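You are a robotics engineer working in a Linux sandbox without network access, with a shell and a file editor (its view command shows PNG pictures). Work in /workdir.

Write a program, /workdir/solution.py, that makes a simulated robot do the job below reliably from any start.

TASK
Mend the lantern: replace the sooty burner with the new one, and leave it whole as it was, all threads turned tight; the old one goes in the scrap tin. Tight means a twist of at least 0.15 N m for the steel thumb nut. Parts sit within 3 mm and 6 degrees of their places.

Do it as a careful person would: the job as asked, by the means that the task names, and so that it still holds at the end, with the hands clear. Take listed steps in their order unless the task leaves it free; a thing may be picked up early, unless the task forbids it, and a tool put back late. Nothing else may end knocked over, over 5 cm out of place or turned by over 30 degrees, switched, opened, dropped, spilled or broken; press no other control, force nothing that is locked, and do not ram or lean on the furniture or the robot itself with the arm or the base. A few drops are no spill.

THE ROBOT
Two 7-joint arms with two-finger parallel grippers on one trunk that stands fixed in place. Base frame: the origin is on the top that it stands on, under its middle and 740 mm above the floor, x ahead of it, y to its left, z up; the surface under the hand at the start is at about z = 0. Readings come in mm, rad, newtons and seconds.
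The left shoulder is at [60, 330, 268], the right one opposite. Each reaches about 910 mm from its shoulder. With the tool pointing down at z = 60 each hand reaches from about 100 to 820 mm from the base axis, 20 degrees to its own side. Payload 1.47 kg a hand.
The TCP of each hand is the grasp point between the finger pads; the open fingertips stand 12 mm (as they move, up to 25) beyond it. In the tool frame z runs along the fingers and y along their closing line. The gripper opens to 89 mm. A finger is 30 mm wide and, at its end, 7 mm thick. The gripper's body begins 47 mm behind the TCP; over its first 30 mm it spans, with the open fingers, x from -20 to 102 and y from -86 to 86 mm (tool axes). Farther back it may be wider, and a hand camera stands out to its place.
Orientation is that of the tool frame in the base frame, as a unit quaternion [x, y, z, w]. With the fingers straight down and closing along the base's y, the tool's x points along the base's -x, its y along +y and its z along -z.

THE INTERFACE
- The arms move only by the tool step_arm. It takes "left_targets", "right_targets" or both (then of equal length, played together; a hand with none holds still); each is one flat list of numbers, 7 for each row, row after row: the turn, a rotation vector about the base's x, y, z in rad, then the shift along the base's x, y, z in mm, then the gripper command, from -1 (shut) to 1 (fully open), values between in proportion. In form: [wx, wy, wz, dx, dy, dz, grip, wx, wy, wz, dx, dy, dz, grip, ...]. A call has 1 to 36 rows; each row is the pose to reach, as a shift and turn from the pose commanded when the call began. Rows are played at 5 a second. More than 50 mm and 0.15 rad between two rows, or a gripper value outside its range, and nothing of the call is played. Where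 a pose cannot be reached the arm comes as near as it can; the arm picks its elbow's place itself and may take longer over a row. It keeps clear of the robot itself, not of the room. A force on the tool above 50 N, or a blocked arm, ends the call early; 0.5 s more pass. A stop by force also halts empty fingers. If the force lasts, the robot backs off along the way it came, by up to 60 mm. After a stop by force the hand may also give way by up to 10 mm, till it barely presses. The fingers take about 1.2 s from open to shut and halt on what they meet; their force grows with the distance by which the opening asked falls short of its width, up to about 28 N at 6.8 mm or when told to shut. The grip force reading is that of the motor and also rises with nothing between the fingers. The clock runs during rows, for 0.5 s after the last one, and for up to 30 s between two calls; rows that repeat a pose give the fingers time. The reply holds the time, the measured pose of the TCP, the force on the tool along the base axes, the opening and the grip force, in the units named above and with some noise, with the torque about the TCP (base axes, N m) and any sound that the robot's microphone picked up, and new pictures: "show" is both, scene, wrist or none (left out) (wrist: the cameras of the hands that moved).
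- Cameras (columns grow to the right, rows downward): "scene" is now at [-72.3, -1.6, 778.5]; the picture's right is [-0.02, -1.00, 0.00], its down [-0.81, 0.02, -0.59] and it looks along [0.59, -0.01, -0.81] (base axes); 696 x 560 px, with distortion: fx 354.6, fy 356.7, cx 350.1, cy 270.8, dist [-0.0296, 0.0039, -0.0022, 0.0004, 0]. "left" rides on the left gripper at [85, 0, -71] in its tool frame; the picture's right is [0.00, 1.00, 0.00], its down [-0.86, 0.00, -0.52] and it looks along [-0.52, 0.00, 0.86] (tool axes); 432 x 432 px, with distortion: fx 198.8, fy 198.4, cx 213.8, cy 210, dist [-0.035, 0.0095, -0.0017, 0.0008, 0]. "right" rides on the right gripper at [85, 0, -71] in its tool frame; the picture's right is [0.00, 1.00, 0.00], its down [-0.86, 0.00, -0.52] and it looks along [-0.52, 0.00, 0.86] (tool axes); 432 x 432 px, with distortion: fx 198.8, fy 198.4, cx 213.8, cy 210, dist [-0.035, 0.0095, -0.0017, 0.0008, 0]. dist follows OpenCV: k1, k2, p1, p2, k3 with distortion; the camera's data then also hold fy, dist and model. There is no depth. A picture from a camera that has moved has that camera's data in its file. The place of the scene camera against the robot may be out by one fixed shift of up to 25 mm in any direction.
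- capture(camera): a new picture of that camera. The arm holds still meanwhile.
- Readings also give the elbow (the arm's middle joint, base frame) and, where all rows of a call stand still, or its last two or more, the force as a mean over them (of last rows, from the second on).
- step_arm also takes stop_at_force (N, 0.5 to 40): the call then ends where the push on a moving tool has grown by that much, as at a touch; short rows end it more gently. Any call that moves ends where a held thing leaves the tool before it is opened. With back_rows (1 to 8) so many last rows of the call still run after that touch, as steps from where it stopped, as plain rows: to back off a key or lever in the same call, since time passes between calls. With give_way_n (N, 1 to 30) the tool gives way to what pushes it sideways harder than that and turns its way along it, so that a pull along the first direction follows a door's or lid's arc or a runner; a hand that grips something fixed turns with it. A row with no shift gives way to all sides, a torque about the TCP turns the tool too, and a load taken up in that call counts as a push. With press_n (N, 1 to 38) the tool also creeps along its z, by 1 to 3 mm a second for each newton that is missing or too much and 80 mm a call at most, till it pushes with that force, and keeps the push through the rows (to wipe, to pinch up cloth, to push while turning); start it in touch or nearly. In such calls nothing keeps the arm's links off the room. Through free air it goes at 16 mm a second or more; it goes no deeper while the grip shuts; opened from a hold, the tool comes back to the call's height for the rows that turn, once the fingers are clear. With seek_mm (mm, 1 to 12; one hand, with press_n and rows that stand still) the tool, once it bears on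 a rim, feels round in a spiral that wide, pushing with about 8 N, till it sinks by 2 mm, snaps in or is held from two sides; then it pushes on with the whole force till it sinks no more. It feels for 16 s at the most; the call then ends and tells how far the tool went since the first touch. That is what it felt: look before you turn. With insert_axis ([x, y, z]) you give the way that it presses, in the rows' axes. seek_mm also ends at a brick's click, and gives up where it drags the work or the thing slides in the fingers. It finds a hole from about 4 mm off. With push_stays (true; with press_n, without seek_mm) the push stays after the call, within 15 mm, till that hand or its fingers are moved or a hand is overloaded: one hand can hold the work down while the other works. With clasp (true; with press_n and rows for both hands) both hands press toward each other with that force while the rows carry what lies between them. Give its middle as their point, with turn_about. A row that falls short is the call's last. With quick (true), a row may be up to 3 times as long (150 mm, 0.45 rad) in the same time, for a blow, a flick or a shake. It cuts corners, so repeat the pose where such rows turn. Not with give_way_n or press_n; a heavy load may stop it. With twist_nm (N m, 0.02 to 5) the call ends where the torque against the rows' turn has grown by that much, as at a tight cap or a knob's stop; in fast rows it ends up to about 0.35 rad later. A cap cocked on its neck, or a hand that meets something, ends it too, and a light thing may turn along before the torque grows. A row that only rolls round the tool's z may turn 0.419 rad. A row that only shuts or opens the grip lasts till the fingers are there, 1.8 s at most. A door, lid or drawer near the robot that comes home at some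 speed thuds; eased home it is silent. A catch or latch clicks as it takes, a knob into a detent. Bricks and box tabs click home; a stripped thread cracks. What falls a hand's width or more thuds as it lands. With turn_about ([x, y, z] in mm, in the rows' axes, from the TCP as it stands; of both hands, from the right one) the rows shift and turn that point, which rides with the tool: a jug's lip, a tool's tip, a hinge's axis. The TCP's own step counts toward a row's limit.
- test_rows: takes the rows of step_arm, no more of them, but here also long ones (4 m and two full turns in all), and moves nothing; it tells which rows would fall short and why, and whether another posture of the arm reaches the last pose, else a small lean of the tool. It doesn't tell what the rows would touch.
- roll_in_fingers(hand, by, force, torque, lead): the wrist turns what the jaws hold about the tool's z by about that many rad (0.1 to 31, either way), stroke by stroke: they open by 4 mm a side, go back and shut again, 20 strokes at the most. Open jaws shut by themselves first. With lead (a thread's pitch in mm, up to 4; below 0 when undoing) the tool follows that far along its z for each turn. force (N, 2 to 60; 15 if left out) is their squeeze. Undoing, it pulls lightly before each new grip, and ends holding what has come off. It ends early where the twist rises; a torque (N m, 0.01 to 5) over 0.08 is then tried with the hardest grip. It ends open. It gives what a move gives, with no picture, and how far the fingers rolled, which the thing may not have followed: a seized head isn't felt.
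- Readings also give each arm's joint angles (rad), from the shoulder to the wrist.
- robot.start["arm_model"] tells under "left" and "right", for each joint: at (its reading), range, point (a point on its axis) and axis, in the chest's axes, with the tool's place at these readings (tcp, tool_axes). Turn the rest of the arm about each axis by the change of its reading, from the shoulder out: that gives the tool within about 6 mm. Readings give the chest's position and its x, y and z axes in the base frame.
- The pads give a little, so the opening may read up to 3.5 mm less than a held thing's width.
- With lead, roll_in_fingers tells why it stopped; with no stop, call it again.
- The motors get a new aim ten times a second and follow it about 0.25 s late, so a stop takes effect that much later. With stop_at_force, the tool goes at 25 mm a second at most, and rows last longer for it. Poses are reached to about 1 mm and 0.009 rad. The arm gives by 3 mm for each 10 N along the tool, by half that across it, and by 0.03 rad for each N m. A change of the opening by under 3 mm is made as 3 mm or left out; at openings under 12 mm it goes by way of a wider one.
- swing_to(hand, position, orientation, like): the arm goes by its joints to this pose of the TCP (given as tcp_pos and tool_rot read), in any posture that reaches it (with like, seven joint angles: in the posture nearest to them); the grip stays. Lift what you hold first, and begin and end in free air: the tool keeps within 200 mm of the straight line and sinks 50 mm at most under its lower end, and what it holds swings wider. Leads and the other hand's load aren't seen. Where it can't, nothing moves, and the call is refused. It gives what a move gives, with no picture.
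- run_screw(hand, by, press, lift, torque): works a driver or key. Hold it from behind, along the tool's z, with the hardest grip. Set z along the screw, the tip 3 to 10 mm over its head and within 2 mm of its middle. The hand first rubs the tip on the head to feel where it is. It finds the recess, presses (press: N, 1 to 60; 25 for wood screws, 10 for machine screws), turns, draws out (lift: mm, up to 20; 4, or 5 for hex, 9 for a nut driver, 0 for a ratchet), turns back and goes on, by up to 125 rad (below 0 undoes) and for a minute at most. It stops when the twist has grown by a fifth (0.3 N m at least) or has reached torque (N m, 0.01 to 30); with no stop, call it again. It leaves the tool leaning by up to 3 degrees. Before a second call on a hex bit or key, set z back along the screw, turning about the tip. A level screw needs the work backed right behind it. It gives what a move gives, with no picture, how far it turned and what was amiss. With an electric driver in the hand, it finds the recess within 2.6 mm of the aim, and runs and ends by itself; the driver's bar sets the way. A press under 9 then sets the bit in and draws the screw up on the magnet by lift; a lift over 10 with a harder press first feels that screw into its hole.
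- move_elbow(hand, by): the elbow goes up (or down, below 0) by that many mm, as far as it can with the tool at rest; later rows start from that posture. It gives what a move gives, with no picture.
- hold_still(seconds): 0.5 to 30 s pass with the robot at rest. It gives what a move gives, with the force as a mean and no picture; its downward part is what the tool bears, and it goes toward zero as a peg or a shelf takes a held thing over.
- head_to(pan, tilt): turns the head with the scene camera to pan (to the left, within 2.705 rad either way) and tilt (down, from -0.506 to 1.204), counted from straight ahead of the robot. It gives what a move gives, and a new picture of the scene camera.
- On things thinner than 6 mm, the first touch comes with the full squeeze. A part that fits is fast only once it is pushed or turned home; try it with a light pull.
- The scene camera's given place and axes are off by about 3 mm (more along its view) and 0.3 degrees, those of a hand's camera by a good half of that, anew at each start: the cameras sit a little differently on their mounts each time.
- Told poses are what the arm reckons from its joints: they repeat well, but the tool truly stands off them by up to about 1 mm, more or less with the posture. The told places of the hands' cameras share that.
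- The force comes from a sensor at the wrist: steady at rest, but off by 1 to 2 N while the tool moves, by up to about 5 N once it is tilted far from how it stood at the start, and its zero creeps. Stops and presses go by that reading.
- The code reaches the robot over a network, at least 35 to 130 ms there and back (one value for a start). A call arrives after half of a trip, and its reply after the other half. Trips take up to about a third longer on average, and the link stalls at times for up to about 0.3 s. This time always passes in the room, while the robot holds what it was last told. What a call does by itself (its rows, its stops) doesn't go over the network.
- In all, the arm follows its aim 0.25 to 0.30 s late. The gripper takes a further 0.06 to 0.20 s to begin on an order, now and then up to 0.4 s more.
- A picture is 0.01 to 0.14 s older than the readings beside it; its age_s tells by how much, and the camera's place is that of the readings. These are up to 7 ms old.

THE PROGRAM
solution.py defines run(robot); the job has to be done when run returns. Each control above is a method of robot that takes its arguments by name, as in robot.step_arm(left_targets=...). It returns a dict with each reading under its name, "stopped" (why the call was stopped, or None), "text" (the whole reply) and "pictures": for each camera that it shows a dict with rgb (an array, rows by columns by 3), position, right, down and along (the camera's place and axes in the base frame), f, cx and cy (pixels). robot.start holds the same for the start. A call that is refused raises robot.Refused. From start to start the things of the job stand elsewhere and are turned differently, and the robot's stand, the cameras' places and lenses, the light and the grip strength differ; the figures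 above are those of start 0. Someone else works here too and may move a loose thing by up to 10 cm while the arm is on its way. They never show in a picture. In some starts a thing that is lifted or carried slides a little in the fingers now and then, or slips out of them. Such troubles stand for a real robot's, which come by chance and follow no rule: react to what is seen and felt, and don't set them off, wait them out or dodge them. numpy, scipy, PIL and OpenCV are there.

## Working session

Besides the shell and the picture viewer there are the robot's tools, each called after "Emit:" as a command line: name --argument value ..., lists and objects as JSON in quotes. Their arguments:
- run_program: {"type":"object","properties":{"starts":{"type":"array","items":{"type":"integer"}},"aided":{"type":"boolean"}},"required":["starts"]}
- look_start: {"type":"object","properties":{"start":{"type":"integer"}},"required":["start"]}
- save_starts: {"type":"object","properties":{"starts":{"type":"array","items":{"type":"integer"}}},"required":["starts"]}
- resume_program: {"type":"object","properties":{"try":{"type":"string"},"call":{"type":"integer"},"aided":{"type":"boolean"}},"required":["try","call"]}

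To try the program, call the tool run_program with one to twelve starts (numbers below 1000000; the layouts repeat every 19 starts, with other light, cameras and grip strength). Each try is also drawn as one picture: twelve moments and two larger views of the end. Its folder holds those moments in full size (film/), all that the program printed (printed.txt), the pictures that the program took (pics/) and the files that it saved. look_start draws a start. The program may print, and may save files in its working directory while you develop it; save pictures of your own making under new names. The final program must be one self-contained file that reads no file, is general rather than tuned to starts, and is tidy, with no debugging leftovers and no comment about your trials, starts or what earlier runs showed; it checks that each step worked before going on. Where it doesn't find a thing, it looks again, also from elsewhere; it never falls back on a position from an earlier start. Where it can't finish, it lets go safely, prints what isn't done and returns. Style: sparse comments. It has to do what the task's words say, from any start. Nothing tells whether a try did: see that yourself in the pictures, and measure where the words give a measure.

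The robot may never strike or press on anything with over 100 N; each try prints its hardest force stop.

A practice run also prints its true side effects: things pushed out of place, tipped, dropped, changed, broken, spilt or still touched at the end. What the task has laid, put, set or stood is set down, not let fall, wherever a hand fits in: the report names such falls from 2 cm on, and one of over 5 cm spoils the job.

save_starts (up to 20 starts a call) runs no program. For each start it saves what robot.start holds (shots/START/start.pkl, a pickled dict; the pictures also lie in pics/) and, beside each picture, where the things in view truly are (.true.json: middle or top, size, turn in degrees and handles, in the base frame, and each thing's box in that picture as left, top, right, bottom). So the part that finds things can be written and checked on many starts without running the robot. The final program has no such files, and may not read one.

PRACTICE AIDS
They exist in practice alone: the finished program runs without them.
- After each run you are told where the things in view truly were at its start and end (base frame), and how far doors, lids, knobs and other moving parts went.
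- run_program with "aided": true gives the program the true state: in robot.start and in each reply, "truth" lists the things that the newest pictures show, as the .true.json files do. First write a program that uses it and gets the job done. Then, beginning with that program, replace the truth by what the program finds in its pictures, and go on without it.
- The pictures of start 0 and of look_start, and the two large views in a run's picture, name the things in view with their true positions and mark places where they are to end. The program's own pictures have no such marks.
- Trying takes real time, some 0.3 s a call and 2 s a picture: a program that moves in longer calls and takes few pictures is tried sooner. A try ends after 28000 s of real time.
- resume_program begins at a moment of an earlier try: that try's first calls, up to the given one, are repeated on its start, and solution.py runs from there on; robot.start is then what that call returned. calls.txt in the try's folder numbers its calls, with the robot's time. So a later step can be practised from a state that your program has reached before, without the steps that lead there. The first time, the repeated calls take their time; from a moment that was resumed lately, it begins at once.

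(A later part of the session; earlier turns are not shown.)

Emit:
run_program --starts '[190,192,195,197,200,204,205,206,207,208,209,211]' --aided true

```text
start 190: the program ran to its end; ended at 626 s after 385 calls; force stops 0; side effects: none; picture: runs/028_start190/film.png
truly, at the start (base frame, mm): lantern base middle [647.0, 75.0, 84.0], turned -151.0 degrees; new burner middle [400.0, -20.0, 21.0], turned 110.0 degrees; lantern globe middle [647.0, 75.0, 100.0], turned -151.0 degrees; lantern hood middle [647.0, 75.0, 178.0], turned -151.0 degrees; steel thumb nut middle [693.0, 100.0, 163.0], turned -151.0 degrees; steel thumb nut middle [602.0, 50.0, 163.0], turned -151.0 degrees; sooty burner middle [644.0, 80.0, 57.0], turned -151.0 degrees; lan scrap top [268.0, 45.0, 4.0], turned -172.0 degrees; scrap tin middle [268.0, 45.0, 14.0], turned -172.0 degrees
truly, at the end (base frame, mm): 
[58] LOOSEN initial [0.13, 0.14, 0.14, 0.11, 0.08, 0.07, 0.07, 0.05, 0.04, 0.03, 0.04, 0.03, 0.03, 0.02]
[96] LOOSEN mine [0.24, 0.23, 0.24, 0.18, 0.17, 0.15, 0.16, 0.13, 0.11, 0.07, 0.08, 0.05, 0.04, 0.03]
[165] FELL first thumb nut lantern (603.9 51.6 183.2 y-151.6 t3.6) ([612.0, 57.0, 167.0], 90, [151.0, 183.0], 'dist', 10, 'tolan', 38)
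[264] FELL second thumb nut lantern (691.3 94.4 188.3 y-150.8 t6.6) None
[295] FELL hood table (447.3 174.1 123.3 y-151.9 t15.5) ([472.0, 202.0, 26.0], 100, [-30.0, 83.0], 'dist', 37, 'tolan', 217)
[336] FELL globe table (549.0 -83.2 79.1 y-150.7 t15.4) ([673.0, -91.0, 36.0], 104, [-26.0, 98.0], 'dist', 124, 'tolan', 167)
[349] ERR sooty burner TypeError("'NoneType' object is not subscriptable")
[385] FELL new burner table (496.1 -43.7 56.3 y112.0 t16.5) None

start 192: the program ran to its end; ended at 517 s after 286 calls; force stops 0; side effects: none; picture: runs/028_start192/film.png
truly, at the start (base frame, mm): lantern base middle [684.0, 32.0, 84.0], turned -131.0 degrees; new burner middle [445.0, -33.0, 21.0], turned -134.0 degrees; lantern globe middle [684.0, 32.0, 100.0], turned -131.0 degrees; lantern hood middle [684.0, 32.0, 178.0], turned -131.0 degrees; steel thumb nut middle [718.0, 72.0, 163.0], turned -131.0 degrees; steel thumb nut middle [650.0, -7.0, 163.0], turned -131.0 degrees; sooty burner middle [679.0, 36.0, 57.0], turned -131.0 degrees; lan scrap top [297.0, 103.0, 4.0], turned 149.0 degrees; scrap tin middle [297.0, 103.0, 14.0], turned 149.0 degrees
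truly, at the end (base frame, mm): 
[75] LOOSEN initial [-0.05, -0.05, 0.06, 0.18, 0.19, 0.18, 0.12, 0.13, 0.1, 0.07, 0.08, 0.07, 0.06, 0.05]
[109] LOOSEN mine [-0.0, 0.1, 0.19, 0.17, 0.17, 0.15, 0.12, 0.12, 0.12, 0.1, 0.07, 0.07, 0.06, 0.05]
[162] ERR first thumb nut Trouble('the first thumb nut slipped out of the fingers')
[252] FELL second thumb nut lantern (656.7 92.9 213.3 y-130.1 t2.1) None
[252] ERR hood TypeError("'NoneType' object is not subscriptable")
[252] ERR globe TypeError("'NoneType' object is not subscriptable")
[252] ERR sooty burner TypeError("'NoneType' object is not subscriptable")
[286] FELL new burner table (439.3 -51.7 65.0 y-130.9 t11.7) None

start 195: the program ran to its end; ended at 750 s after 447 calls; force stops 0; side effects: lan burner old was dropped, not set down; picture: runs/028_start195/film.png
truly, at the start (base frame, mm): lantern base middle [191.0, 173.0, 84.0], turned -104.0 degrees; new burner middle [373.0, -96.0, 21.0], turned 145.0 degrees; lantern globe middle [191.0, 173.0, 100.0], turned -104.0 degrees; lantern hood middle [191.0, 173.0, 178.0], turned -104.0 degrees; steel thumb nut middle [204.0, 224.0, 163.0], turned -104.0 degrees; steel thumb nut middle [179.0, 123.0, 163.0], turned -104.0 degrees; sooty burner middle [185.0, 175.0, 57.0], turned -104.0 degrees; lan scrap top [218.0, -68.0, 4.0], turned -69.0 degrees; lantern leaflet middle [525.0, 372.0, 133.0], turned -99.0 degrees; scrap tin middle [218.0, -68.0, 14.0], turned -69.0 degrees
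truly, at the end (base frame, mm): lantern base middle [236.0, 122.0, 84.0], turned -103.0 degrees; new burner middle [230.0, 123.0, 57.0], turned -89.0 degrees; lantern globe middle [372.0, 130.0, 50.0], turned -125.0 degrees; lantern hood middle [569.0, -24.0, 34.0], turned -168.0 degrees; steel thumb nut middle [327.0, 254.0, 8.0], turned -154.0 degrees; steel thumb nut middle [393.0, 5.0, 8.0], turned 79.0 degrees; sooty burner middle [318.0, 162.0, 16.0], turned -52.0 degrees; lan scrap top [218.0, -68.0, 4.0], turned -69.0 degrees; scrap tin middle [218.0, -68.0, 14.0], turned -69.0 degrees; lantern leaflet middle [525.0, 372.0, 133.0], turned -99.0 degrees
[80] LOOSEN initial [0.17, 0.16, 0.13, 0.13, 0.1, 0.08, 0.08, 0.06, 0.06, 0.05, 0.05, 0.04, 0.04, 0.04]
[115] LOOSEN mine [0.05, 0.14, 0.17, 0.21, 0.2, 0.14, 0.14, 0.12, 0.12, 0.08, 0.07, 0.07, 0.05, 0.05]
[188] FELL first thumb nut table (392.1 48.3 111.8 y-106.4 t26.4) ([393.0, 5.0, 8.0], 180, [0.0, 15.0], 'dist', 43, 'tolan', 198)
[294] FELL second thumb nut table (321.8 257.9 56.6 y-105.0 t30.3) ([327.0, 254.0, 8.0], 0, [0.0, 15.0], 'dist', 7, 'tolan', 161)
[319] ERR hood Trouble('the hood slipped out of the fingers')
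[353] FELL globe table (355.8 144.6 80.6 y-109.0 t35.0) ([364.0, 128.0, 50.0], 0, [0.0, 100.0], 'dist', 18, 'tolan', 129)
[390] FELL sooty burner lantern (231.2 121.5 156.9 y-102.7 t6.2) ([318.0, 162.0, 16.0], 139, [-30.0, 62.0], 'dist', 96, 'tolan', 91)
[434] FELL new burner lantern (230.9 123.6 98.6 y-103.5 t3.6) ([230.0, 123.0, 57.0], 0, [36.0, 78.0], 'dist', 1, 'tolan', 6)

start 197: the program ran to its end; ended at 750 s after 460 calls; force stops 0; side effects: none; picture: runs/028_start197/film.png
truly, at the start (base frame, mm): lantern base middle [620.0, -7.0, 84.0], turned -158.0 degrees; new burner middle [569.0, 137.0, 21.0], turned 82.0 degrees; lantern globe middle [620.0, -7.0, 100.0], turned -158.0 degrees; lantern hood middle [620.0, -7.0, 178.0], turned -158.0 degrees; steel thumb nut middle [668.0, 13.0, 163.0], turned -158.0 degrees; steel thumb nut middle [572.0, -26.0, 163.0], turned -158.0 degrees; sooty burner middle [617.0, -1.0, 57.0], turned -158.0 degrees; lan scrap top [401.0, 13.0, 4.0], turned 12.0 degrees; scrap tin middle [401.0, 13.0, 14.0], turned 12.0 degrees
truly, at the end (base frame, mm): lantern base middle [591.0, -51.0, 84.0], turned -158.0 degrees; new burner middle [649.0, 62.0, 16.0], turned -168.0 degrees; lantern globe middle [497.0, 129.0, 36.0], turned -127.0 degrees; lantern hood middle [346.0, -189.0, 34.0], turned -158.0 degrees; steel thumb nut middle [465.0, -303.0, 11.0], turned 111.0 degrees; sooty burner middle [596.0, -146.0, 16.0], turned 67.0 degrees; lan scrap top [390.0, 11.0, 4.0], turned 17.0 degrees; scrap tin middle [390.0, 11.0, 14.0], turned 17.0 degrees
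[72] LOOSEN initial [0.14, 0.15, 0.13, 0.1, 0.08, 0.08, 0.04, 0.03, 0.03, 0.03, 0.03, 0.03, 0.03, 0.03]
[108] LOOSEN mine [0.24, 0.23, 0.23, 0.17, 0.15, 0.12, 0.11, 0.08, 0.12, 0.07, 0.07, 0.07, 0.03, 0.04]
[184] FELL first thumb nut table (453.5 -150.2 153.0 y-69.3 t14.6) ([465.0, -303.0, 11.0], 90, [-5.0, 27.0], 'dist', 153, 'tolan', 283)
[283] FELL second thumb nut lantern (640.2 -28.9 206.4 y-157.7 t4.4) ([951.0, 202.0, 11.0], 90, [-5.0, 27.0], 'dist', 387, 'tolan', 441)
[308] FELL hood lantern (586.8 -50.9 184.7 y-158.1 t1.4) ([591.0, -51.0, 178.0], 0, [144.0, 212.0], 'dist', 4, 'tolan', 1)
[367] FELL globe lantern (544.6 34.3 96.2 y-157.7 t5.0) ([494.0, 125.0, 35.0], 103, [-22.0, 91.0], 'dist', 104, 'tolan', 201)
[407] FELL sooty burner table (556.8 -203.6 48.0 y-159.3 t23.0) ([596.0, -146.0, 16.0], 139, [-30.0, 62.0], 'dist', 70, 'tolan', 94)
[446] FELL new burner table (679.8 157.8 129.7 y82.3 t26.1) ([649.0, 62.0, 16.0], 139, [-30.0, 62.0], 'dist', 101, 'tolan', 128)

start 200: the program ran to its end; ended at 758 s after 460 calls; force stops 0; side effects: lan burner old was dropped, not set down; picture: runs/028_start200/film.png
truly, at the start (base frame, mm): lantern base middle [356.0, 72.0, 84.0], turned -168.0 degrees; new burner middle [215.0, 160.0, 21.0], turned 82.0 degrees; lantern globe middle [356.0, 72.0, 100.0], turned -168.0 degrees; lantern hood middle [356.0, 72.0, 178.0], turned -168.0 degrees; steel thumb nut middle [407.0, 82.0, 163.0], turned -168.0 degrees; steel thumb nut middle [305.0, 62.0, 163.0], turned -168.0 degrees; sooty burner middle [355.0, 78.0, 57.0], turned -168.0 degrees; lan scrap top [169.0, -47.0, 4.0], turned -113.0 degrees; scrap tin middle [169.0, -47.0, 14.0], turned -113.0 degrees
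truly, at the end (base frame, mm): lantern base middle [355.0, 70.0, 84.0], turned -167.0 degrees; new burner middle [356.0, 76.0, 57.0], turned 162.0 degrees; lantern globe middle [516.0, -71.0, 50.0], turned -149.0 degrees; lantern hood middle [345.0, -155.0, 34.0], turned -167.0 degrees; steel thumb nut middle [550.0, 297.0, 8.0], turned 64.0 degrees; steel thumb nut middle [266.0, 23.0, 11.0], turned 87.0 degrees; sooty burner middle [268.0, 182.0, 16.0], turned 82.0 degrees; lan scrap top [169.0, -47.0, 4.0], turned -113.0 degrees; lantern leaflet middle [745.0, 191.0, 133.0], turned -129.0 degrees; scrap tin middle [169.0, -47.0, 14.0], turned -113.0 degrees
[56] LOOSEN initial [0.15, 0.14, 0.13, 0.12, 0.1, 0.08, 0.07, 0.06, 0.05, 0.05, 0.04, 0.03, 0.03, 0.02]
[92] LOOSEN mine [0.2, 0.19, 0.16, 0.17, 0.16, 0.14, 0.15, 0.12, 0.1, 0.06, 0.08, 0.06, 0.04, 0.04]
[161] FELL first thumb nut lantern (303.3 61.2 194.1 y-169.4 t4.5) ([266.0, 23.0, 11.0], 90, [-5.0, 27.0], 'dist', 53, 'tolan', 103)
[262] FELL second thumb nut lantern (407.3 84.5 218.9 y-167.3 t5.3) ([550.0, 297.0, 8.0], 180, [0.0, 15.0], 'dist', 256, 'tolan', 298)
[302] FELL hood lantern (354.4 71.2 165.0 y-167.3 t0.0) ([354.0, 70.0, 178.0], 0, [144.0, 212.0], 'dist', 1, 'tolan', 2)
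[365] FELL globe table (527.9 -78.0 56.8 y-164.2 t27.8) ([516.0, -71.0, 50.0], 0, [0.0, 100.0], 'dist', 14, 'tolan', 214)
[407] FELL sooty burner table (338.8 257.5 134.7 y-167.5 t10.1) ([268.0, 182.0, 16.0], 139, [-30.0, 62.0], 'dist', 104, 'tolan', 141)
[449] FELL new burner table (350.4 67.3 234.3 y-167.5 t9.6) ([356.0, 76.0, 57.0], 0, [36.0, 78.0], 'dist', 10, 'tolan', 5)

start 204: the program ran to its end; ended at 683 s after 421 calls; force stops 0; side effects: lan burner old was dropped, not set down; lan hood was dropped, not set down; lan burner was dropped, not set down; picture: runs/028_start204/film.png
truly, at the start (base frame, mm): lantern base middle [600.0, -11.0, 84.0], turned -166.0 degrees; new burner middle [400.0, 50.0, 21.0], turned 64.0 degrees; lantern globe middle [600.0, -11.0, 100.0], turned -166.0 degrees; lantern hood middle [600.0, -11.0, 178.0], turned -166.0 degrees; steel thumb nut middle [650.0, 2.0, 163.0], turned -166.0 degrees; steel thumb nut middle [550.0, -24.0, 163.0], turned -166.0 degrees; sooty burner middle [599.0, -5.0, 57.0], turned -166.0 degrees; lan scrap top [392.0, -108.0, 4.0], turned -177.0 degrees; scrap tin middle [392.0, -108.0, 14.0], turned -177.0 degrees
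truly, at the end (base frame, mm): lantern base middle [600.0, -11.0, 84.0], turned -165.0 degrees; new burner middle [771.0, 187.0, 21.0], turned 143.0 degrees; lantern globe middle [359.0, 245.0, 36.0], turned -106.0 degrees; lantern hood middle [585.0, 121.0, 34.0], turned -94.0 degrees; steel thumb nut middle [571.0, 330.0, 11.0], turned 69.0 degrees; steel thumb nut middle [573.0, -114.0, 11.0], turned 120.0 degrees; sooty burner middle [240.0, -94.0, 16.0], turned -178.0 degrees; lan scrap top [392.0, -108.0, 4.0], turned -177.0 degrees; scrap tin middle [392.0, -108.0, 14.0], turned -177.0 degrees
[59] LOOSEN initial [0.15, 0.13, 0.12, 0.11, 0.1, 0.09, 0.07, 0.07, 0.05, 0.04, 0.03, 0.03, 0.04, 0.03]
[94] LOOSEN mine [0.17, 0.21, 0.17, 0.19, 0.19, 0.17, 0.14, 0.14, 0.11, 0.09, 0.07, 0.06, 0.06, 0.05]
[162] FELL first thumb nut lantern (549.3 -25.0 220.3 y-165.4 t3.1) ([573.0, -114.0, 11.0], 90, [-5.0, 27.0], 'dist', 92, 'tolan', 107)
[258] FELL second thumb nut lantern (646.0 1.9 214.8 y-165.0 t7.9) ([571.0, 330.0, 11.0], 90, [-5.0, 27.0], 'dist', 337, 'tolan', 342)
[295] FELL hood lantern (605.9 -5.9 188.1 y-164.9 t7.1) ([585.0, 121.0, 34.0], 0, [0.0, 68.0], 'dist', 129, 'tolan', 133)
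[335] FELL globe table (442.5 211.3 85.9 y-164.5 t9.4) ([359.0, 245.0, 36.0], 99, [-24.0, 97.0], 'dist', 90, 'tolan', 352)
[376] FELL sooty burner table (238.6 66.1 136.7 y-164.7 t15.0) ([240.0, -94.0, 16.0], 149, [-21.0, 52.0], 'dist', 160, 'tolan', 369)
[415] FELL new burner table (605.5 -20.1 248.3 y-164.4 t10.3) ([771.0, 187.0, 21.0], 0, [0.0, 42.0], 'dist', 265, 'tolan', 262)

start 205: the program ran to its end; ended at 754 s after 455 calls; force stops 0; side effects: none; picture: runs/028_start205/film.png
truly, at the start (base frame, mm): lantern base middle [345.0, -16.0, 84.0], turned 65.0 degrees; new burner middle [100.0, -71.0, 21.0], turned -100.0 degrees; lantern globe middle [345.0, -16.0, 100.0], turned 65.0 degrees; lantern hood middle [345.0, -16.0, 178.0], turned 65.0 degrees; steel thumb nut middle [323.0, -63.0, 163.0], turned 65.0 degrees; steel thumb nut middle [367.0, 32.0, 163.0], turned 65.0 degrees; sooty burner middle [350.0, -18.0, 57.0], turned 65.0 degrees; lan scrap top [160.0, 56.0, 4.0], turned 125.0 degrees; lantern leaflet middle [336.0, -479.0, 133.0], turned 115.0 degrees; scrap tin middle [160.0, 56.0, 14.0], turned 125.0 degrees
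truly, at the end (base frame, mm): lantern base middle [343.0, -14.0, 84.0], turned 64.0 degrees; new burner middle [358.0, 7.0, 62.0], turned 65.0 degrees; lantern globe middle [374.0, -193.0, 50.0], turned 67.0 degrees; lantern hood middle [203.0, -184.0, 34.0], turned 121.0 degrees; steel thumb nut middle [306.0, -83.0, 10.0], turned 86.0 degrees; steel thumb nut middle [500.0, -172.0, 8.0], turned -50.0 degrees; sooty burner middle [494.0, -20.0, 21.0], turned 34.0 degrees; lan scrap top [160.0, 56.0, 4.0], turned 125.0 degrees; scrap tin middle [160.0, 56.0, 14.0], turned 125.0 degrees; lantern leaflet middle [336.0, -479.0, 133.0], turned 115.0 degrees
[62] LOOSEN initial [0.16, 0.15, 0.15, 0.1, 0.11, 0.07, 0.07, 0.06, 0.04, 0.04, 0.03, 0.02, 0.04, 0.02]
[100] LOOSEN mine [0.22, 0.2, 0.17, 0.19, 0.15, 0.14, 0.14, 0.1, 0.1, 0.07, 0.07, 0.06, 0.03, 0.05]
[173] FELL first thumb nut table (485.0 -134.0 59.6 y61.2 t30.5) ([500.0, -172.0, 8.0], 180, [0.0, 15.0], 'dist', 41, 'tolan', 223)
[277] FELL second thumb nut table (251.8 -158.8 110.7 y154.2 t25.9) ([306.0, -83.0, 10.0], 168, [-1.0, 20.0], 'dist', 93, 'tolan', 79)
[318] FELL hood table (182.7 -189.4 133.4 y66.0 t33.3) ([203.0, -184.0, 34.0], 0, [0.0, 68.0], 'dist', 21, 'tolan', 220)
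[366] FELL globe table (370.6 -211.2 81.0 y61.4 t31.5) ([374.0, -193.0, 50.0], 0, [0.0, 100.0], 'dist', 19, 'tolan', 182)
[405] FELL sooty burner table (528.0 -19.6 59.9 y62.1 t35.8) ([494.0, -20.0, 21.0], 0, [0.0, 42.0], 'dist', 34, 'tolan', 151)
[445] FELL new burner table (331.1 12.4 252.9 y59.8 t32.9) ([358.0, 7.0, 62.0], 64, [19.0, 106.0], 'dist', 27, 'tolan', 26)

start 206: the program ran to its end; ended at 625 s after 356 calls; force stops 0; side effects: none; picture: runs/028_start206/film.png
truly, at the start (base frame, mm): lantern base middle [595.0, 88.0, 84.0], turned 173.0 degrees; new burner middle [389.0, 54.0, 21.0], turned -162.0 degrees; lantern globe middle [595.0, 88.0, 100.0], turned 173.0 degrees; lantern hood middle [595.0, 88.0, 178.0], turned 173.0 degrees; steel thumb nut middle [647.0, 82.0, 163.0], turned 173.0 degrees; steel thumb nut middle [543.0, 93.0, 163.0], turned 173.0 degrees; sooty burner middle [596.0, 94.0, 57.0], turned 173.0 degrees; lan scrap top [359.0, -103.0, 4.0], turned -172.0 degrees; scrap tin middle [359.0, -103.0, 14.0], turned -172.0 degrees
truly, at the end (base frame, mm): lantern base middle [612.0, 45.0, 84.0], turned -133.0 degrees; new burner middle [609.0, 56.0, 161.0], turned -135.0 degrees; lantern globe middle [611.0, 45.0, 100.0], turned -134.0 degrees; lantern hood middle [679.0, 35.0, 162.0], turned -62.0 degrees; steel thumb nut middle [563.0, 106.0, 8.0], turned -32.0 degrees; steel thumb nut middle [515.0, 313.0, 11.0], turned 120.0 degrees; sooty burner middle [607.0, 49.0, 57.0], turned -133.0 degrees; lan scrap top [359.0, -103.0, 4.0], turned -172.0 degrees; lantern leaflet middle [747.0, -240.0, 133.0], turned 165.0 degrees; scrap tin middle [359.0, -103.0, 14.0], turned -172.0 degrees
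[58] LOOSEN initial [0.18, 0.13, 0.14, 0.09, 0.11, 0.08, 0.07, 0.06, 0.05, 0.04, 0.04, 0.04, 0.02, 0.02]
[94] LOOSEN mine [0.24, 0.23, 0.23, 0.23, 0.22, 0.2, 0.17, 0.12, 0.14, 0.11, 0.09, 0.07, 0.07, 0.04]
[163] FELL first thumb nut lantern (544.8 97.4 185.3 y173.8 t6.4) ([515.0, 313.0, 11.0], 90, [-5.0, 27.0], 'dist', 218, 'tolan', 239)
[261] FELL second thumb nut lantern (644.6 81.1 201.9 y174.5 t4.6) ([647.0, 83.0, 169.0], 0, [162.0, 177.0], 'dist', 3, 'tolan', 53)
[307] ERR second thumb nut Trouble('the fingers did not close on the second thumb nut')
[314] ERR hood Trouble('the lantern is not where it was')
[316] ERR globe Trouble('the left arm fell short')
[317] ERR sooty burner Trouble('stopped (left hand): the held thing left the tool; the commanded pose is now the measured one')
[347] FELL new burner table (619.6 53.4 221.1 y-131.9 t18.8) ([609.0, 56.0, 161.0], 0, [140.0, 182.0], 'dist', 11, 'tolan', 12)

start 207: the program ran to its end; ended at 692 s after 408 calls; force stops 0; side effects: lan burner old was dropped, not set down; lan hood was dropped, not set down; lan burner was dropped, not set down; picture: runs/028_start207/film.png
truly, at the start (base frame, mm): lantern base middle [506.0, -82.0, 84.0], turned 179.0 degrees; new burner middle [489.0, 98.0, 21.0], turned -136.0 degrees; lantern globe middle [506.0, -82.0, 100.0], turned 179.0 degrees; lantern hood middle [506.0, -82.0, 178.0], turned 179.0 degrees; steel thumb nut middle [558.0, -83.0, 163.0], turned 179.0 degrees; steel thumb nut middle [454.0, -81.0, 163.0], turned 179.0 degrees; sooty burner middle [506.0, -75.0, 57.0], turned 179.0 degrees; lan scrap top [300.0, 37.0, 4.0], turned -158.0 degrees; scrap tin middle [300.0, 37.0, 14.0], turned -158.0 degrees
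truly, at the end (base frame, mm): 
[60] LOOSEN initial [0.15, 0.15, 0.1, 0.09, 0.07, 0.07, 0.07, 0.05, 0.04, 0.04, 0.04, 0.02, 0.03, 0.03]
[95] LOOSEN mine [0.16, 0.21, 0.2, 0.15, 0.16, 0.15, 0.14, 0.13, 0.1, 0.11, 0.08, 0.06, 0.06, 0.05]
[169] FELL first thumb nut table (343.6 -132.4 67.7 y179.7 t24.5) ([310.0, -148.0, 11.0], 90, [-5.0, 27.0], 'dist', 37, 'tolan', 206)
[277] FELL second thumb nut table (514.7 -256.2 156.3 y-177.4 t14.0) None
[310] FELL hood table (344.5 -245.6 157.7 y-175.0 t32.3) None
[343] FELL globe table (376.7 222.7 45.3 y-177.7 t14.6) None
[377] FELL sooty burner table (640.6 24.8 138.2 y-179.2 t19.1) None
[408] FELL new burner table (514.4 -78.7 270.8 y-177.9 t11.9) None

start 208: the program ran to its end; ended at 626 s after 364 calls; force stops 0; side effects: none; picture: runs/028_start208/film.png
truly, at the start (base frame, mm): lantern base middle [234.0, 222.0, 84.0], turned -56.0 degrees; new burner middle [219.0, -9.0, 21.0], turned -150.0 degrees; lantern globe middle [234.0, 222.0, 100.0], turned -56.0 degrees; lantern hood middle [234.0, 222.0, 178.0], turned -56.0 degrees; steel thumb nut middle [205.0, 265.0, 163.0], turned -56.0 degrees; steel thumb nut middle [264.0, 179.0, 163.0], turned -56.0 degrees; sooty burner middle [229.0, 218.0, 57.0], turned -56.0 degrees; lan scrap top [335.0, -222.0, 4.0], turned -101.0 degrees; lantern leaflet middle [561.0, 251.0, 133.0], turned -102.0 degrees
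truly, at the end (base frame, mm): 
[78] LOOSEN initial [0.17, 0.13, 0.13, 0.11, 0.11, 0.08, 0.07, 0.05, 0.04, 0.03, 0.04, 0.03, 0.03, 0.03]
[115] LOOSEN mine [0.18, 0.24, 0.2, 0.2, 0.2, 0.2, 0.12, 0.09, 0.14, 0.1, 0.09, 0.07, 0.04, 0.06]
[186] FELL first thumb nut lantern (300.5 76.3 225.2 y-55.6 t7.7) None
[285] FELL second thumb nut table (395.1 -60.3 105.3 y-58.8 t35.2) None
[314] FELL hood lantern (275.9 120.6 175.8 y-54.9 t0.7) None
[321] ERR globe Trouble('the right hand met something')
[329] ERR sooty burner Trouble('the right hand met something')
[364] FELL new burner table (279.7 139.7 261.5 y-52.0 t26.8) None

start 209: the program ran to its end; ended at 513 s after 292 calls; force stops 0; side effects: none; picture: runs/028_start209/film.png
truly, at the start (base frame, mm): lantern base middle [647.0, 75.0, 84.0], turned -151.0 degrees; new burner middle [400.0, -20.0, 21.0], turned 110.0 degrees; lantern globe middle [647.0, 75.0, 100.0], turned -151.0 degrees; lantern hood middle [647.0, 75.0, 178.0], turned -151.0 degrees; steel thumb nut middle [693.0, 100.0, 163.0], turned -151.0 degrees; steel thumb nut middle [602.0, 50.0, 163.0], turned -151.0 degrees; sooty burner middle [644.0, 81.0, 57.0], turned -151.0 degrees; lan scrap top [268.0, 45.0, 4.0], turned -172.0 degrees; scrap tin middle [268.0, 45.0, 14.0], turned -172.0 degrees
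truly, at the end (base frame, mm): lantern base middle [647.0, 76.0, 84.0], turned -150.0 degrees; new burner middle [562.0, 104.0, 16.0], turned -51.0 degrees; lantern globe middle [647.0, 76.0, 100.0], turned -150.0 degrees; steel thumb nut middle [754.0, 319.0, 11.0], turned -11.0 degrees; sooty burner middle [644.0, 82.0, 57.0], turned -150.0 degrees; lan scrap top [268.0, 45.0, 4.0], turned -172.0 degrees; scrap tin middle [268.0, 45.0, 14.0], turned -172.0 degrees; lantern leaflet middle [764.0, -274.0, 133.0], turned -161.0 degrees
[61] LOOSEN initial [0.15, 0.12, 0.14, 0.12, 0.09, 0.08, 0.05, 0.05, 0.04, 0.03, 0.03, 0.04, 0.02, 0.02]
[96] LOOSEN mine [0.17, 0.21, 0.23, 0.19, 0.16, 0.15, 0.15, 0.11, 0.11, 0.1, 0.08, 0.08, 0.06, 0.05]
[149] ERR first thumb nut Trouble('the first thumb nut slipped out of the fingers')
[235] FELL second thumb nut lantern (693.2 101.5 188.1 y-150.5 t3.3) ([602.0, 50.0, 169.0], 0, [162.0, 177.0], 'dist', 105, 'tolan', 50)
[253] ERR second thumb nut Trouble('the fingers did not close on the second thumb nut')
[256] ERR hood TypeError("'NoneType' object is not subscriptable")
[256] ERR globe TypeError("'NoneType' object is not subscriptable")
[256] ERR sooty burner TypeError("'NoneType' object is not subscriptable")
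[286] FELL new burner table (511.9 192.6 87.1 y107.7 t33.3) ([562.0, 104.0, 16.0], 139, [-30.0, 62.0], 'dist', 102, 'tolan', 89)

start 211: the program ran to its end; ended at 628 s after 381 calls; force stops 0; side effects: none; picture: runs/028_start211/film.png
truly, at the start (base frame, mm): lantern base middle [684.0, 33.0, 84.0], turned -131.0 degrees; new burner middle [445.0, -33.0, 21.0], turned -134.0 degrees; lantern globe middle [684.0, 33.0, 100.0], turned -131.0 degrees; lantern hood middle [684.0, 33.0, 178.0], turned -131.0 degrees; steel thumb nut middle [718.0, 72.0, 163.0], turned -131.0 degrees; steel thumb nut middle [650.0, -7.0, 163.0], turned -131.0 degrees; sooty burner middle [679.0, 37.0, 57.0], turned -131.0 degrees; lan scrap top [297.0, 103.0, 4.0], turned 149.0 degrees; scrap tin middle [297.0, 103.0, 14.0], turned 149.0 degrees
truly, at the end (base frame, mm): lantern base middle [706.0, 79.0, 84.0], turned -18.0 degrees; new burner middle [581.0, 13.0, 16.0], turned 27.0 degrees; lantern globe middle [706.0, 79.0, 100.0], turned -19.0 degrees; lantern hood middle [706.0, 78.0, 178.0], turned -18.0 degrees; steel thumb nut middle [520.0, 196.0, 8.0], turned 20.0 degrees; steel thumb nut middle [467.0, 77.0, 11.0], turned -118.0 degrees; sooty burner middle [704.0, 73.0, 57.0], turned -18.0 degrees; lan scrap top [297.0, 103.0, 4.0], turned 149.0 degrees; scrap tin middle [297.0, 103.0, 14.0], turned 149.0 degrees; lantern leaflet middle [752.0, -297.0, 133.0], turned 168.0 degrees
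[75] LOOSEN initial [0.16, 0.16, 0.15, 0.11, 0.08, 0.07, 0.06, 0.06, 0.05, 0.05, 0.04, 0.03, 0.03, 0.03]
[110] LOOSEN mine [0.22, 0.18, 0.22, 0.17, 0.12, 0.16, 0.13, 0.13, 0.1, 0.07, 0.08, 0.06, 0.05, 0.05]
[186] FELL first thumb nut table (479.2 147.9 100.8 y-135.0 t30.2) ([467.0, 77.0, 11.0], 90, [-5.0, 27.0], 'dist', 72, 'tolan', 158)
[286] FELL second thumb nut lantern (656.8 95.5 203.1 y-130.1 t2.5) ([657.0, 93.0, 169.0], 0, [162.0, 177.0], 'dist', 2, 'tolan', 52)
[342] ERR hood Trouble('the lantern is not where it was')
[342] ERR globe TypeError("'NoneType' object is not subscriptable")
[342] ERR sooty burner TypeError("'NoneType' object is not subscriptable")
[372] FELL new burner table (549.3 -57.2 81.1 y-133.3 t10.6) ([581.0, 13.0, 16.0], 139, [-30.0, 62.0], 'dist', 77, 'tolan', 141)
```

```bash
cd /workdir; for r in 192 209 195; do echo == $r; grep -n -B9 -A1 "slipped out" runs/028_start$r/log.txt | head -12 | cut -c1-210; done
```

```text
== 192
172-155 280.4 step_ l targets=6 -> [588.3, 16.1, 191.8] y-175.5 F [-0.2, 0.3, 0.2] T 0.0 w 22.4  
173-156 282.6 step_ l targets=4 wist_nm=0.1 -> [588.4, 16.0, 192.1] y-85.5 F [0.6, -0.6, -1.9] T 0.02 w 22.4  
174-157 286.3 step_ l targets=6 -> [588.9, 16.5, 193.5] y-175.6 F [-0.9, 0.4, 1.8] T -0.01 w 22.4  
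175-158 287.7 step_ l targets=4 wist_nm=0.1 -> [588.7, 16.8, 193.7] y-85.4 F [0.2, -0.1, 2.0] T 0.01 w 22.4  
176-159 289.8 step_ l targets=7 t_force=2 -> [588.8, 16.5, 200.5] y-85.5 F [0.0, 0.0, -0.5] T 0.0 w 22.4  
177-160 291.4 step_ l targets=5 t_force=4 -> [588.8, 16.6, 209.7] y-85.5 F [-0.2, -0.1, -0.1] T 0.01 w 22.4  
178-161 292.4 step_ l targets=2 -> [588.7, 16.6, 209.2] y-85.5 F [-0.2, -0.2, -0.1] T 0.0 w 22.4  
179-162 293.8 step_ l targets=5 -> [588.7, 16.8, 255.7] y-85.5 F [-0.5, 0.0, -0.3] T 0.01 w 0.0  stopped in row 5 (left hand): the held thing left the tool; the commanded pose is now the 
180-   >> heard: thud
181:PRINT ERR first thumb nut Trouble('the first thumb nut slipped out of the fingers')
182-Traceback (most recent call last):
--
== 209
156-141 248.4 step_ l targets=4 wist_nm=0.1 -> [601.4, 50.4, 192.7] y73.4 F [-0.4, -0.2, 0.5] T -0.03 w 22.3  
157-142 251.4 step_ l targets=6 -> [601.5, 50.0, 192.5] y-16.8 F [0.4, -0.7, 0.3] T -0.01 w 22.3  
158-143 252.8 step_ l targets=4 wist_nm=0.1 -> [601.8, 49.8, 193.0] y73.4 F [-1.6, -0.1, -0.2] T 0.02 w 22.3  
159-144 255.8 step_ l targets=6 -> [601.5, 49.8, 193.1] y-16.8 F [-0.5, 0.3, 0.4] T -0.01 w 22.3  
160-145 257.2 step_ l targets=4 wist_nm=0.1 -> [601.6, 50.5, 193.8] y73.3 F [-1.4, -1.0, 0.5] T -0.01 w 22.3  
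161-146 259.2 step_ l targets=7 t_force=2 -> [601.7, 50.1, 200.7] y73.2 F [-0.2, 0.0, -0.1] T 0.0 w 22.3  
162-147 260.8 step_ l targets=5 t_force=4 -> [601.9, 50.0, 209.8] y73.2 F [-0.1, 0.0, -0.5] T -0.01 w 22.3  
163-148 261.8 step_ l targets=2 -> [601.6, 50.1, 209.9] y73.2 F [0.2, -0.1, -0.5] T -0.01 w 22.3  
164-149 263.0 step_ l targets=5 -> [602.0, 50.7, 255.1] y73.1 F [-0.2, 0.6, 1.2] T 0.01 w 0.0  stopped in row 4 (left hand): the held thing left the tool; the commanded pose is now the 
165:PRINT ERR first thumb nut Trouble('the first thumb nut slipped out of the fingers')
166-Traceback (most recent call last):
--
== 195
342-311 552.9 step_ r targets=1 -> [235.4, 121.9, 216.3] y76.8 F [0.0, 0.2, 0.0] T -0.02 w 4.0  
343-312 555.6 step_ r targets=11 t_force=4 -> [235.1, 122.6, 237.0] y76.8 F [-0.2, 0.0, -0.9] T 0.0 w 4.0  
344-313 556.6 step_ r targets=2 -> [234.9, 122.2, 242.5] y76.8 F [-0.1, -0.1, -1.0] T -0.01 w 4.0  
345-314 557.9 step_ r targets=3 -> [235.3, 122.4, 268.4] y76.8 F [-0.1, 0.0, -0.9] T -0.01 w 4.0  
346-315 561.2 swing r like=[0.72, 0.29, 0.0, 1.56, 0.0, 1.29, -0.77] osition=[479.16, 41.35, 268.03] -> [478.8, 41.9, 268.0] y85.5 F [0.0, 0.1, -0.8] T 0.0 w 4.0 [0.721, 0.29, 0.005, 1.555, 0.0, 1.299, -0.766] 
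347-316 562.5 swing r like=[0.57, 0.47, 0.0, 1.66, 0.0, 1.01, -0.77] osition=[555.0, -15.0, 140.0] -> [554.4, -14.6, 139.4] y76.5 F [-0.1, -0.1, -0.8] T 0.0 w 4.0 [0.606, 0.473, -0.045, 1.665, 0.026, 1.005, -0.
348-317 563.3 step_ r targets=1 -> [554.3, -14.5, 139.8] y76.6 F [0.0, 0.0, -0.7] T 0.0 w 4.0  
349-318 565.1 step_ r targets=2 -> [555.5, -14.8, 113.6] y76.6 F [-0.1, 0.0, 0.0] T -0.01 w 4.3  
350-319 565.8 step_ r targets=2 -> [554.8, -12.9, 113.4] y76.5 F [-0.6, 0.5, 0.0] T 0.0 w 0.0  stopped in row 1 (right hand): the held thing left the tool; the commanded pose is now the
351:PRINT ERR hood Trouble('the hood slipped out of the fingers')
352-Traceback (most recent call last):
353-  File "solution.py", line 1809, in probe
```

```bash
cd /workdir && awk '$1>=262 && $1<=307 || /CONFIRM|WRENCH/ && f {f=1; print} $1==307 {exit}' runs/028_start206/log.txt | cut -c1-180; echo; awk '$1>=287 && $1<=342 || /CONFIRM|WRENCH/ && f {f=1; print} $1==342 {exit}' runs/028_start211/log.txt | cut -c1-180
```

```text
262 487.7 swing l like=[0.35, 0.63, 0.0, 1.06, 0.0, 1.45, -1.74] osition=[662.0, 108.98, 262.0] -> [661.8, 109.2, 261.5] y-119.7 F [-0.1, 0.0, 0.5] T 0.0 w 88.7 [0.344, 0.637, 0.01
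263 488.6 step_ l targets=1 -> [661.8, 108.9, 261.5] y-119.9 F [0.0, 0.1, 0.6] T 0.01 w 88.7  
264 capture {'camera': 'left'}
265 491.6 swing l like=[0.38, 0.21, 0.0, 1.68, 0.0, 1.25, -0.15] osition=[560.4, 133.0, 262.0] -> [560.1, 133.0, 262.2] y-30.1 F [0.2, 0.1, 0.5] T 0.0 w 88.7 [0.412, 0.208, -0.04, 
266 492.4 step_ l targets=1 -> [560.4, 133.0, 262.2] y-30.3 F [0.2, 0.1, 0.4] T 0.0 w 88.7  
267 capture {'camera': 'left'}
268 495.4 swing l like=[0.56, 0.59, 0.0, 1.13, 0.0, 1.42, 1.6] osition=[597.0, -3.6, 262.0] -> [596.9, -4.6, 261.6] y60.1 F [-0.3, 0.1, 0.5] T 0.0 w 88.7 [0.579, 0.592, -0.038, 1.1
269 496.3 step_ l targets=1 -> [596.9, -4.4, 261.8] y60.0 F [-0.2, 0.3, 0.3] T -0.01 w 88.7  
270 capture {'camera': 'left'}
271 498.9 swing l like=[0.4, 0.61, 0.0, 1.12, 0.0, 1.42, 0.31] osition=[646.32, 81.59, 256.0] -> [646.0, 81.5, 256.1] y-5.3 F [0.2, 0.3, 0.6] T 0.0 w 88.7 [0.375, 0.609, 0.044, 1.1
272 499.8 step_ l targets=1 -> [646.0, 81.6, 256.1] y-5.2 F [0.1, 0.0, 0.7] T 0.0 w 88.7  
273 501.7 step_ l targets=1 -> [646.0, 81.6, 256.0] y-5.2 F [0.1, 0.1, 0.8] T 0.0 w 31.6  
274 capture {'camera': 'left'}
  CONFIRM lantern  (594.1 86.8 -0.0 y174.1 t0.0) q0.81[-0.1, -0.7, 0.0] err(-0.9 -1.2 -0.0 y0) truetilt 0
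  CONFIRM second thumb nut seated (646.3 82.1 162.0 y174.1 t0.0) q0.95[0.1, -0.4, -0.0] err(-0.7 -0.9 0.0 y0) truetilt 0
275 502.9 step_ l targets=1 -> [646.1, 81.7, 256.0] y-5.7 F [-0.1, 0.4, 0.7] T 0.0 w 31.6  
276 506.2 step_ l targets=13 t_force=4 -> [645.9, 82.0, 191.8] y-5.7 F [-0.6, 0.0, 0.7] T 0.0 w 31.6  
277 508.5 step_ l targets=4 -> [646.4, 82.0, 192.3] y-50.8 F [1.0, 1.3, 0.3] T -0.08 w 22.3  
278 509.5 step_ l targets=27 wist_nm=0.1 -> [645.6, 82.1, 192.2] y-50.7 F [-1.1, 0.6, 0.4] T 0.02 w 22.3  stopped in row 2 (left hand): the torque grew by the amount asked; the com
279 512.2 step_ l targets=4 -> [646.5, 82.1, 191.6] y-20.8 F [-2.7, -1.0, 0.3] T 0.02 w 23.5  
280 514.1 step_ l targets=3 -> [646.9, 82.2, 192.1] y-36.0 F [-1.4, -1.9, 0.8] T 0.01 w 24.1  
281 516.3 step_ l targets=3 -> [647.0, 82.8, 192.2] y-50.8 F [-0.6, 0.3, 0.6] T 0.0 w 22.0  
282 517.4 step_ l targets=1 -> [647.0, 82.8, 192.2] y-50.8 F [-0.3, 0.3, 0.5] T 0.0 w 28.4  
283 518.9 hold_ l seconds=0.8 -> [647.0, 82.8, 192.2] y-50.8 F [-0.1, 0.3, 0.4] T -0.01 w 28.4  
284 520.6 step_ l targets=3 -> [646.9, 83.1, 192.8] y-50.8 F [-0.2, 0.3, 0.6] T -0.01 w 22.0  
285 521.5 step_ l targets=1 -> [646.9, 83.1, 192.8] y-50.8 F [-0.6, 0.6, 2.4] T 0.0 w 22.0  
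286 522.4 step_ l targets=1 -> [647.2, 83.0, 192.7] y-48.3 F [-1.1, 1.1, 4.2] T -0.27 w 22.3  
287 523.2 step_ l targets=1 -> [647.4, 83.1, 192.9] y-45.4 F [-0.7, 1.2, 4.1] T -0.27 w 22.3  
288 524.1 step_ l targets=1 -> [647.6, 82.9, 192.9] y-42.5 F [-1.6, 1.6, 5.7] T -0.27 w 22.3  
289 525.0 step_ l targets=1 -> [648.1, 82.9, 192.7] y-39.3 F [-1.7, 1.1, 5.6] T -0.23 w 22.3  
290 525.9 step_ l targets=1 -> [648.0, 83.7, 192.6] y-36.4 F [-1.6, 2.1, 6.2] T -0.25 w 22.3  
291 526.9 step_ l targets=1 -> [647.7, 83.4, 192.6] y-33.5 F [-1.5, 1.7, 5.9] T -0.28 w 22.3  
292 527.8 step_ l targets=1 -> [647.7, 83.2, 192.6] y-30.2 F [-1.5, 1.5, 5.7] T -0.26 w 22.3  
293 528.6 step_ l targets=1 -> [648.1, 82.9, 192.7] y-27.5 F [-1.2, 1.2, 5.7] T -0.25 w 22.3  
  WRENCH second thumb nut 1 0.26
294 529.8 step_ l targets=7 t_force=2 -> [647.9, 83.1, 192.7] y-27.4 F [0.0, 0.5, 1.4] T -0.16 w 22.3  stopped in row 3 (left hand): the force on the tool changed by as much as was
295 532.3 step_ l targets=4 -> [646.7, 83.4, 191.7] y-50.3 F [1.6, 1.9, 0.5] T 0.0 w 24.1  
296 533.2 step_ l targets=4 wist_nm=0.1 -> [644.7, 81.1, 191.7] y-49.3 F [-2.7, -1.2, 1.1] T 0.03 w 22.3  stopped in row 2 (left hand): the torque grew by the amount asked; the com
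297 534.6 step_ l targets=7 t_force=2 -> [645.7, 83.4, 191.8] y-49.2 F [-0.3, 0.9, 0.7] T 0.02 w 22.3  stopped in row 4 (left hand): the force on the tool changed by as much as was
298 536.5 step_ l targets=3 -> [646.6, 82.0, 191.8] y-50.9 F [-2.9, -1.2, 0.9] T 0.02 w 22.3  
299 538.0 step_ l targets=4 wist_nm=0.1 -> [647.9, 84.0, 192.1] y39.4 F [1.4, 1.2, 0.8] T 0.0 w 22.3  
300 539.7 step_ l targets=7 t_force=2 -> [647.5, 83.4, 194.5] y39.3 F [0.5, 0.9, 0.7] T -0.01 w 22.3  stopped in row 5 (left hand): the force on the tool changed by as much as was 
301 542.6 step_ l targets=6 -> [645.7, 81.4, 191.4] y-50.9 F [-2.1, -1.6, 1.0] T -0.01 w 23.5  
302 543.6 step_ l targets=4 wist_nm=0.1 -> [646.6, 83.0, 191.6] y-40.1 F [1.0, -0.5, 0.5] T -0.02 w 24.1  stopped in row 2 (left hand): the torque grew by the amount asked; the com
303 545.0 step_ l targets=7 t_force=2 -> [645.9, 83.7, 191.3] y-39.9 F [-0.7, 0.8, 0.4] T 0.0 w 23.5  stopped in row 4 (left hand): the force on the tool changed by as much as was 
304 547.3 step_ l targets=3 -> [646.5, 82.2, 191.6] y-51.0 F [-1.1, -1.1, 0.5] T -0.02 w 22.9  
305 548.8 step_ l targets=4 wist_nm=0.1 -> [647.8, 84.3, 192.9] y39.2 F [0.1, 2.1, 0.1] T 0.0 w 22.3  
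306 550.6 step_ l targets=7 t_force=2 -> [647.2, 83.4, 196.9] y38.9 F [-0.6, -0.1, 1.2] T 0.01 w 22.3  stopped in row 6 (left hand): the force on the tool changed by as much as was
307 553.7 step_ l targets=6 -> [646.8, 82.5, 190.9] y-50.7 F [-0.1, 0.3, 0.4] T 0.0 w 0.0  

287 503.7 swing l like=[0.33, 0.67, 0.0, 1.0, 0.0, 1.47, -1.76] osition=[672.0, 118.98, 262.0] -> [672.3, 119.1, 261.5] y-119.9 F [0.0, 0.5, 0.2] T -0.01 w 88.8 [0.337, 0.67, -0.00
288 504.5 step_ l targets=1 -> [672.4, 119.3, 261.9] y-119.9 F [-0.1, 0.4, 0.2] T 0.0 w 88.8  
289 capture {'camera': 'left'}
290 507.1 swing l like=[0.35, 0.23, 0.0, 1.66, 0.0, 1.26, -0.17] osition=[570.4, 143.0, 262.0] -> [571.1, 143.6, 262.2] y-30.1 F [-0.1, 0.5, 0.3] T -0.01 w 88.8 [0.393, 0.234, -0.0
291 507.9 step_ l targets=1 -> [571.3, 143.4, 262.1] y-30.2 F [0.0, 0.5, 0.3] T -0.01 w 88.8  
292 capture {'camera': 'left'}
293 510.8 swing l like=[0.53, 0.6, 0.0, 1.1, 0.0, 1.43, 1.58] osition=[607.0, 6.4, 262.0] -> [607.2, 7.1, 261.7] y59.9 F [-0.1, 0.4, 0.0] T 0.0 w 88.8 [0.543, 0.607, -0.016, 1.1, 0
294 511.6 step_ l targets=1 -> [607.1, 7.2, 262.0] y59.7 F [-0.1, 0.7, -0.1] T -0.01 w 88.8  
295 capture {'camera': 'left'}
296 513.1 swing l like=[0.38, 0.64, 0.0, 1.07, 0.0, 1.44, 1.25] osition=[657.33, 93.64, 256.0] -> [657.6, 93.7, 255.9] y49.8 F [-0.3, 0.3, 0.0] T -0.01 w 88.8 [0.387, 0.644, -0.017
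297 513.9 step_ l targets=1 -> [657.6, 93.7, 255.8] y49.8 F [-0.1, 0.2, 0.1] T -0.01 w 88.8  
298 515.5 step_ l targets=1 -> [657.6, 93.7, 255.8] y49.8 F [-0.2, 0.2, 0.0] T -0.01 w 31.8  
299 capture {'camera': 'left'}
  CONFIRM lantern  (623.3 54.4 0.0 y-130.9 t0.0) q0.80[-0.2, -0.1, 0.0] err(-0.7 0.4 0.0 y-1) truetilt 0
  CONFIRM second thumb nut seated (657.1 93.5 162.0 y-130.9 t0.0) q0.96[0.5, -0.6, 0.0] err(0.1 0.5 -0.0 y0) truetilt 0
300 516.6 step_ l targets=1 -> [657.6, 93.7, 255.8] y49.3 F [0.1, 0.2, 0.1] T 0.0 w 31.8  
301 520.0 step_ l targets=13 t_force=4 -> [657.6, 94.2, 192.0] y49.3 F [0.0, 0.5, -0.1] T 0.0 w 31.8  
302 522.4 step_ l targets=4 -> [657.2, 93.7, 191.8] y3.9 F [0.2, 0.4, -0.2] T -0.03 w 23.7  
303 524.5 step_ l targets=27 wist_nm=0.1 -> [657.4, 94.6, 192.0] y19.2 F [-0.2, 1.6, -0.1] T 0.01 w 22.6  stopped in row 6 (left hand): the torque grew by the amount asked; the com
304 526.1 step_ l targets=3 -> [656.2, 92.9, 192.3] y33.8 F [-0.1, 3.5, 0.1] T -0.07 w 23.7  
305 528.4 step_ l targets=3 -> [656.0, 92.7, 191.9] y18.9 F [0.1, 2.3, 0.0] T 0.01 w 22.6  
306 531.8 step_ l targets=3 -> [656.6, 92.6, 191.9] y3.7 F [-0.8, 2.8, 0.5] T -0.02 w 23.7  
307 533.0 step_ l targets=1 -> [656.1, 91.8, 191.9] y3.7 F [0.9, 1.5, 0.0] T 0.0 w 28.9  
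308 534.4 hold_ l seconds=0.8 -> [656.1, 91.9, 191.9] y3.7 F [0.8, 1.3, 0.0] T 0.0 w 28.9  
309 536.6 step_ l targets=3 -> [655.9, 91.8, 192.3] y18.9 F [-0.3, 0.0, 0.0] T 0.0 w 22.6  
310 537.4 step_ l targets=1 -> [655.9, 91.8, 192.3] y18.9 F [-0.7, 0.6, 2.0] T 0.0 w 22.6  
311 538.2 step_ l targets=1 -> [656.0, 91.7, 192.3] y21.5 F [-0.7, 1.0, 3.5] T -0.17 w 22.6  
312 539.0 step_ l targets=1 -> [656.0, 91.6, 192.2] y24.2 F [-1.8, 1.5, 4.7] T -0.28 w 22.6  
313 539.8 step_ l targets=1 -> [656.2, 91.6, 192.2] y27.3 F [-1.3, 1.2, 4.9] T -0.27 w 22.6  
314 540.6 step_ l targets=1 -> [656.4, 91.6, 192.6] y30.3 F [-0.7, 1.2, 5.1] T -0.29 w 22.6  
315 541.4 step_ l targets=1 -> [656.3, 91.4, 192.6] y33.4 F [-1.1, 1.5, 4.6] T -0.31 w 22.6  
316 542.2 step_ l targets=1 -> [656.3, 91.4, 192.6] y36.2 F [-0.4, 1.0, 3.6] T -0.28 w 22.6  
317 543.0 step_ l targets=1 -> [656.3, 91.3, 192.6] y39.3 F [-0.8, 1.2, 5.1] T -0.28 w 22.6  
318 543.9 step_ l targets=1 -> [656.4, 90.4, 192.4] y42.5 F [-1.3, 0.9, 5.3] T -0.28 w 22.6  
  WRENCH second thumb nut 1 0.29
319 545.0 step_ l targets=7 t_force=2 -> [656.4, 90.6, 192.4] y42.5 F [0.4, 0.6, 1.1] T -0.02 w 22.6  stopped in row 3 (left hand): the force on the tool changed by as much as was 
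320 547.4 step_ l targets=4 -> [656.0, 92.6, 191.3] y4.2 F [0.6, -1.8, 0.5] T -0.02 w 23.3  
321 550.4 step_ l targets=4 wist_nm=0.1 -> [656.9, 93.8, 194.5] y94.2 F [-0.2, 0.9, 0.0] T -0.01 w 23.3  
322 553.2 step_ l targets=7 t_force=2 -> [656.2, 94.4, 199.0] y94.1 F [-0.2, 0.6, -0.4] T -0.01 w 23.3  
323 554.8 step_ l targets=5 t_force=4 -> [656.6, 94.0, 208.4] y94.2 F [0.0, 0.6, -0.6] T -0.01 w 23.3  
324 555.8 step_ l targets=2 -> [656.6, 94.0, 208.3] y94.1 F [0.0, 0.7, -0.5] T -0.01 w 23.3  
325 557.4 step_ l targets=5 -> [656.3, 94.1, 256.6] y94.1 F [0.1, 0.5, -0.5] T -0.01 w 23.3  
326 559.5 swing l like=[0.29, 0.21, 0.0, 2.18, 0.0, 0.75, 1.94] osition=[520.0, 195.0, 98.0] -> [519.2, 195.3, 97.7] y94.6 F [0.2, 0.8, -0.6] T 0.0 w 23.3 [0.286, 0.213, -0.002, 2.
327 560.3 step_ l targets=1 -> [519.4, 194.9, 97.7] y94.6 F [0.3, 0.9, -0.5] T 0.0 w 23.3  
328 capture {'camera': 'left'}
329 561.2 step_ l targets=1 -> [519.4, 194.9, 97.8] y94.6 F [0.4, 1.0, -0.5] T -0.01 w 23.3  
330 562.4 step_ l targets=3 -> [519.6, 195.0, 64.0] y94.6 F [0.1, 0.4, -0.3] T 0.0 w 23.3  
331 564.1 step_ l targets=6 t_force=4 -> [519.5, 195.0, 37.6] y94.6 F [0.2, 0.9, -0.2] T 0.0 w 23.3  
332 566.5 step_ l targets=10 t_force=2 -> [520.1, 194.6, 29.2] y94.8 F [0.4, 0.6, 0.1] T -0.01 w 23.3  stopped in row 9 (left hand): the force on the tool changed by as much as was
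333 567.7 step_ l targets=1 -> [520.1, 194.6, 29.1] y94.8 F [0.2, 0.6, 0.0] T -0.01 w 31.8  
334 568.9 step_ l targets=3 -> [519.8, 194.6, 49.3] y94.8 F [0.1, 0.7, -0.1] T -0.01 w 31.8  
335 570.1 step_ l targets=3 -> [519.0, 194.8, 77.7] y94.8 F [0.1, 0.8, -0.1] T -0.01 w 31.8  
336 capture {'camera': 'left'}
  CONFIRM second thumb nut  (520.7 196.4 0.0 y-130.3 t0.0) q0.95[0.5, 0.1, 0.0] err(0.7 0.4 0.0 y0) truetilt 0
337 572.3 swing r like=[0.0, -0.11, 0.0, 1.7, 0.0, 1.55, 0.0] osition=[500.0, -330.0, 390.0] -> [498.8, -330.1, 390.3] y0.2 F [-0.3, -0.5, 0.2] T 0.02 w 61.0 [0.003, -0.112, -0.003
338 575.1 swing l like=[0.37, 0.35, 0.0, 1.47, 0.0, 1.32, 1.31] osition=[597.99, 120.69, 268.0] -> [598.0, 120.1, 268.0] y53.9 F [-0.1, 1.0, 0.4] T -0.01 w 31.8 [0.356, 0.353, 0.02
339 576.3 swing l like=[0.46, 0.56, 0.0, 1.15, 0.0, 1.43, 1.31] osition=[623.25, 54.4, 268.0] -> [623.6, 54.5, 267.9] y49.3 F [0.5, 0.9, 0.4] T 0.0 w 31.8 [0.456, 0.567, 0.0, 1.147
340 577.1 step_ l targets=1 -> [623.5, 54.4, 268.1] y49.3 F [0.2, 1.0, 0.4] T -0.01 w 31.8  
341 578.3 step_ l targets=1 -> [623.5, 54.4, 268.0] y49.3 F [0.3, 1.1, 0.3] T 0.0 w 20.0  
342 capture {'camera': 'left'}
```

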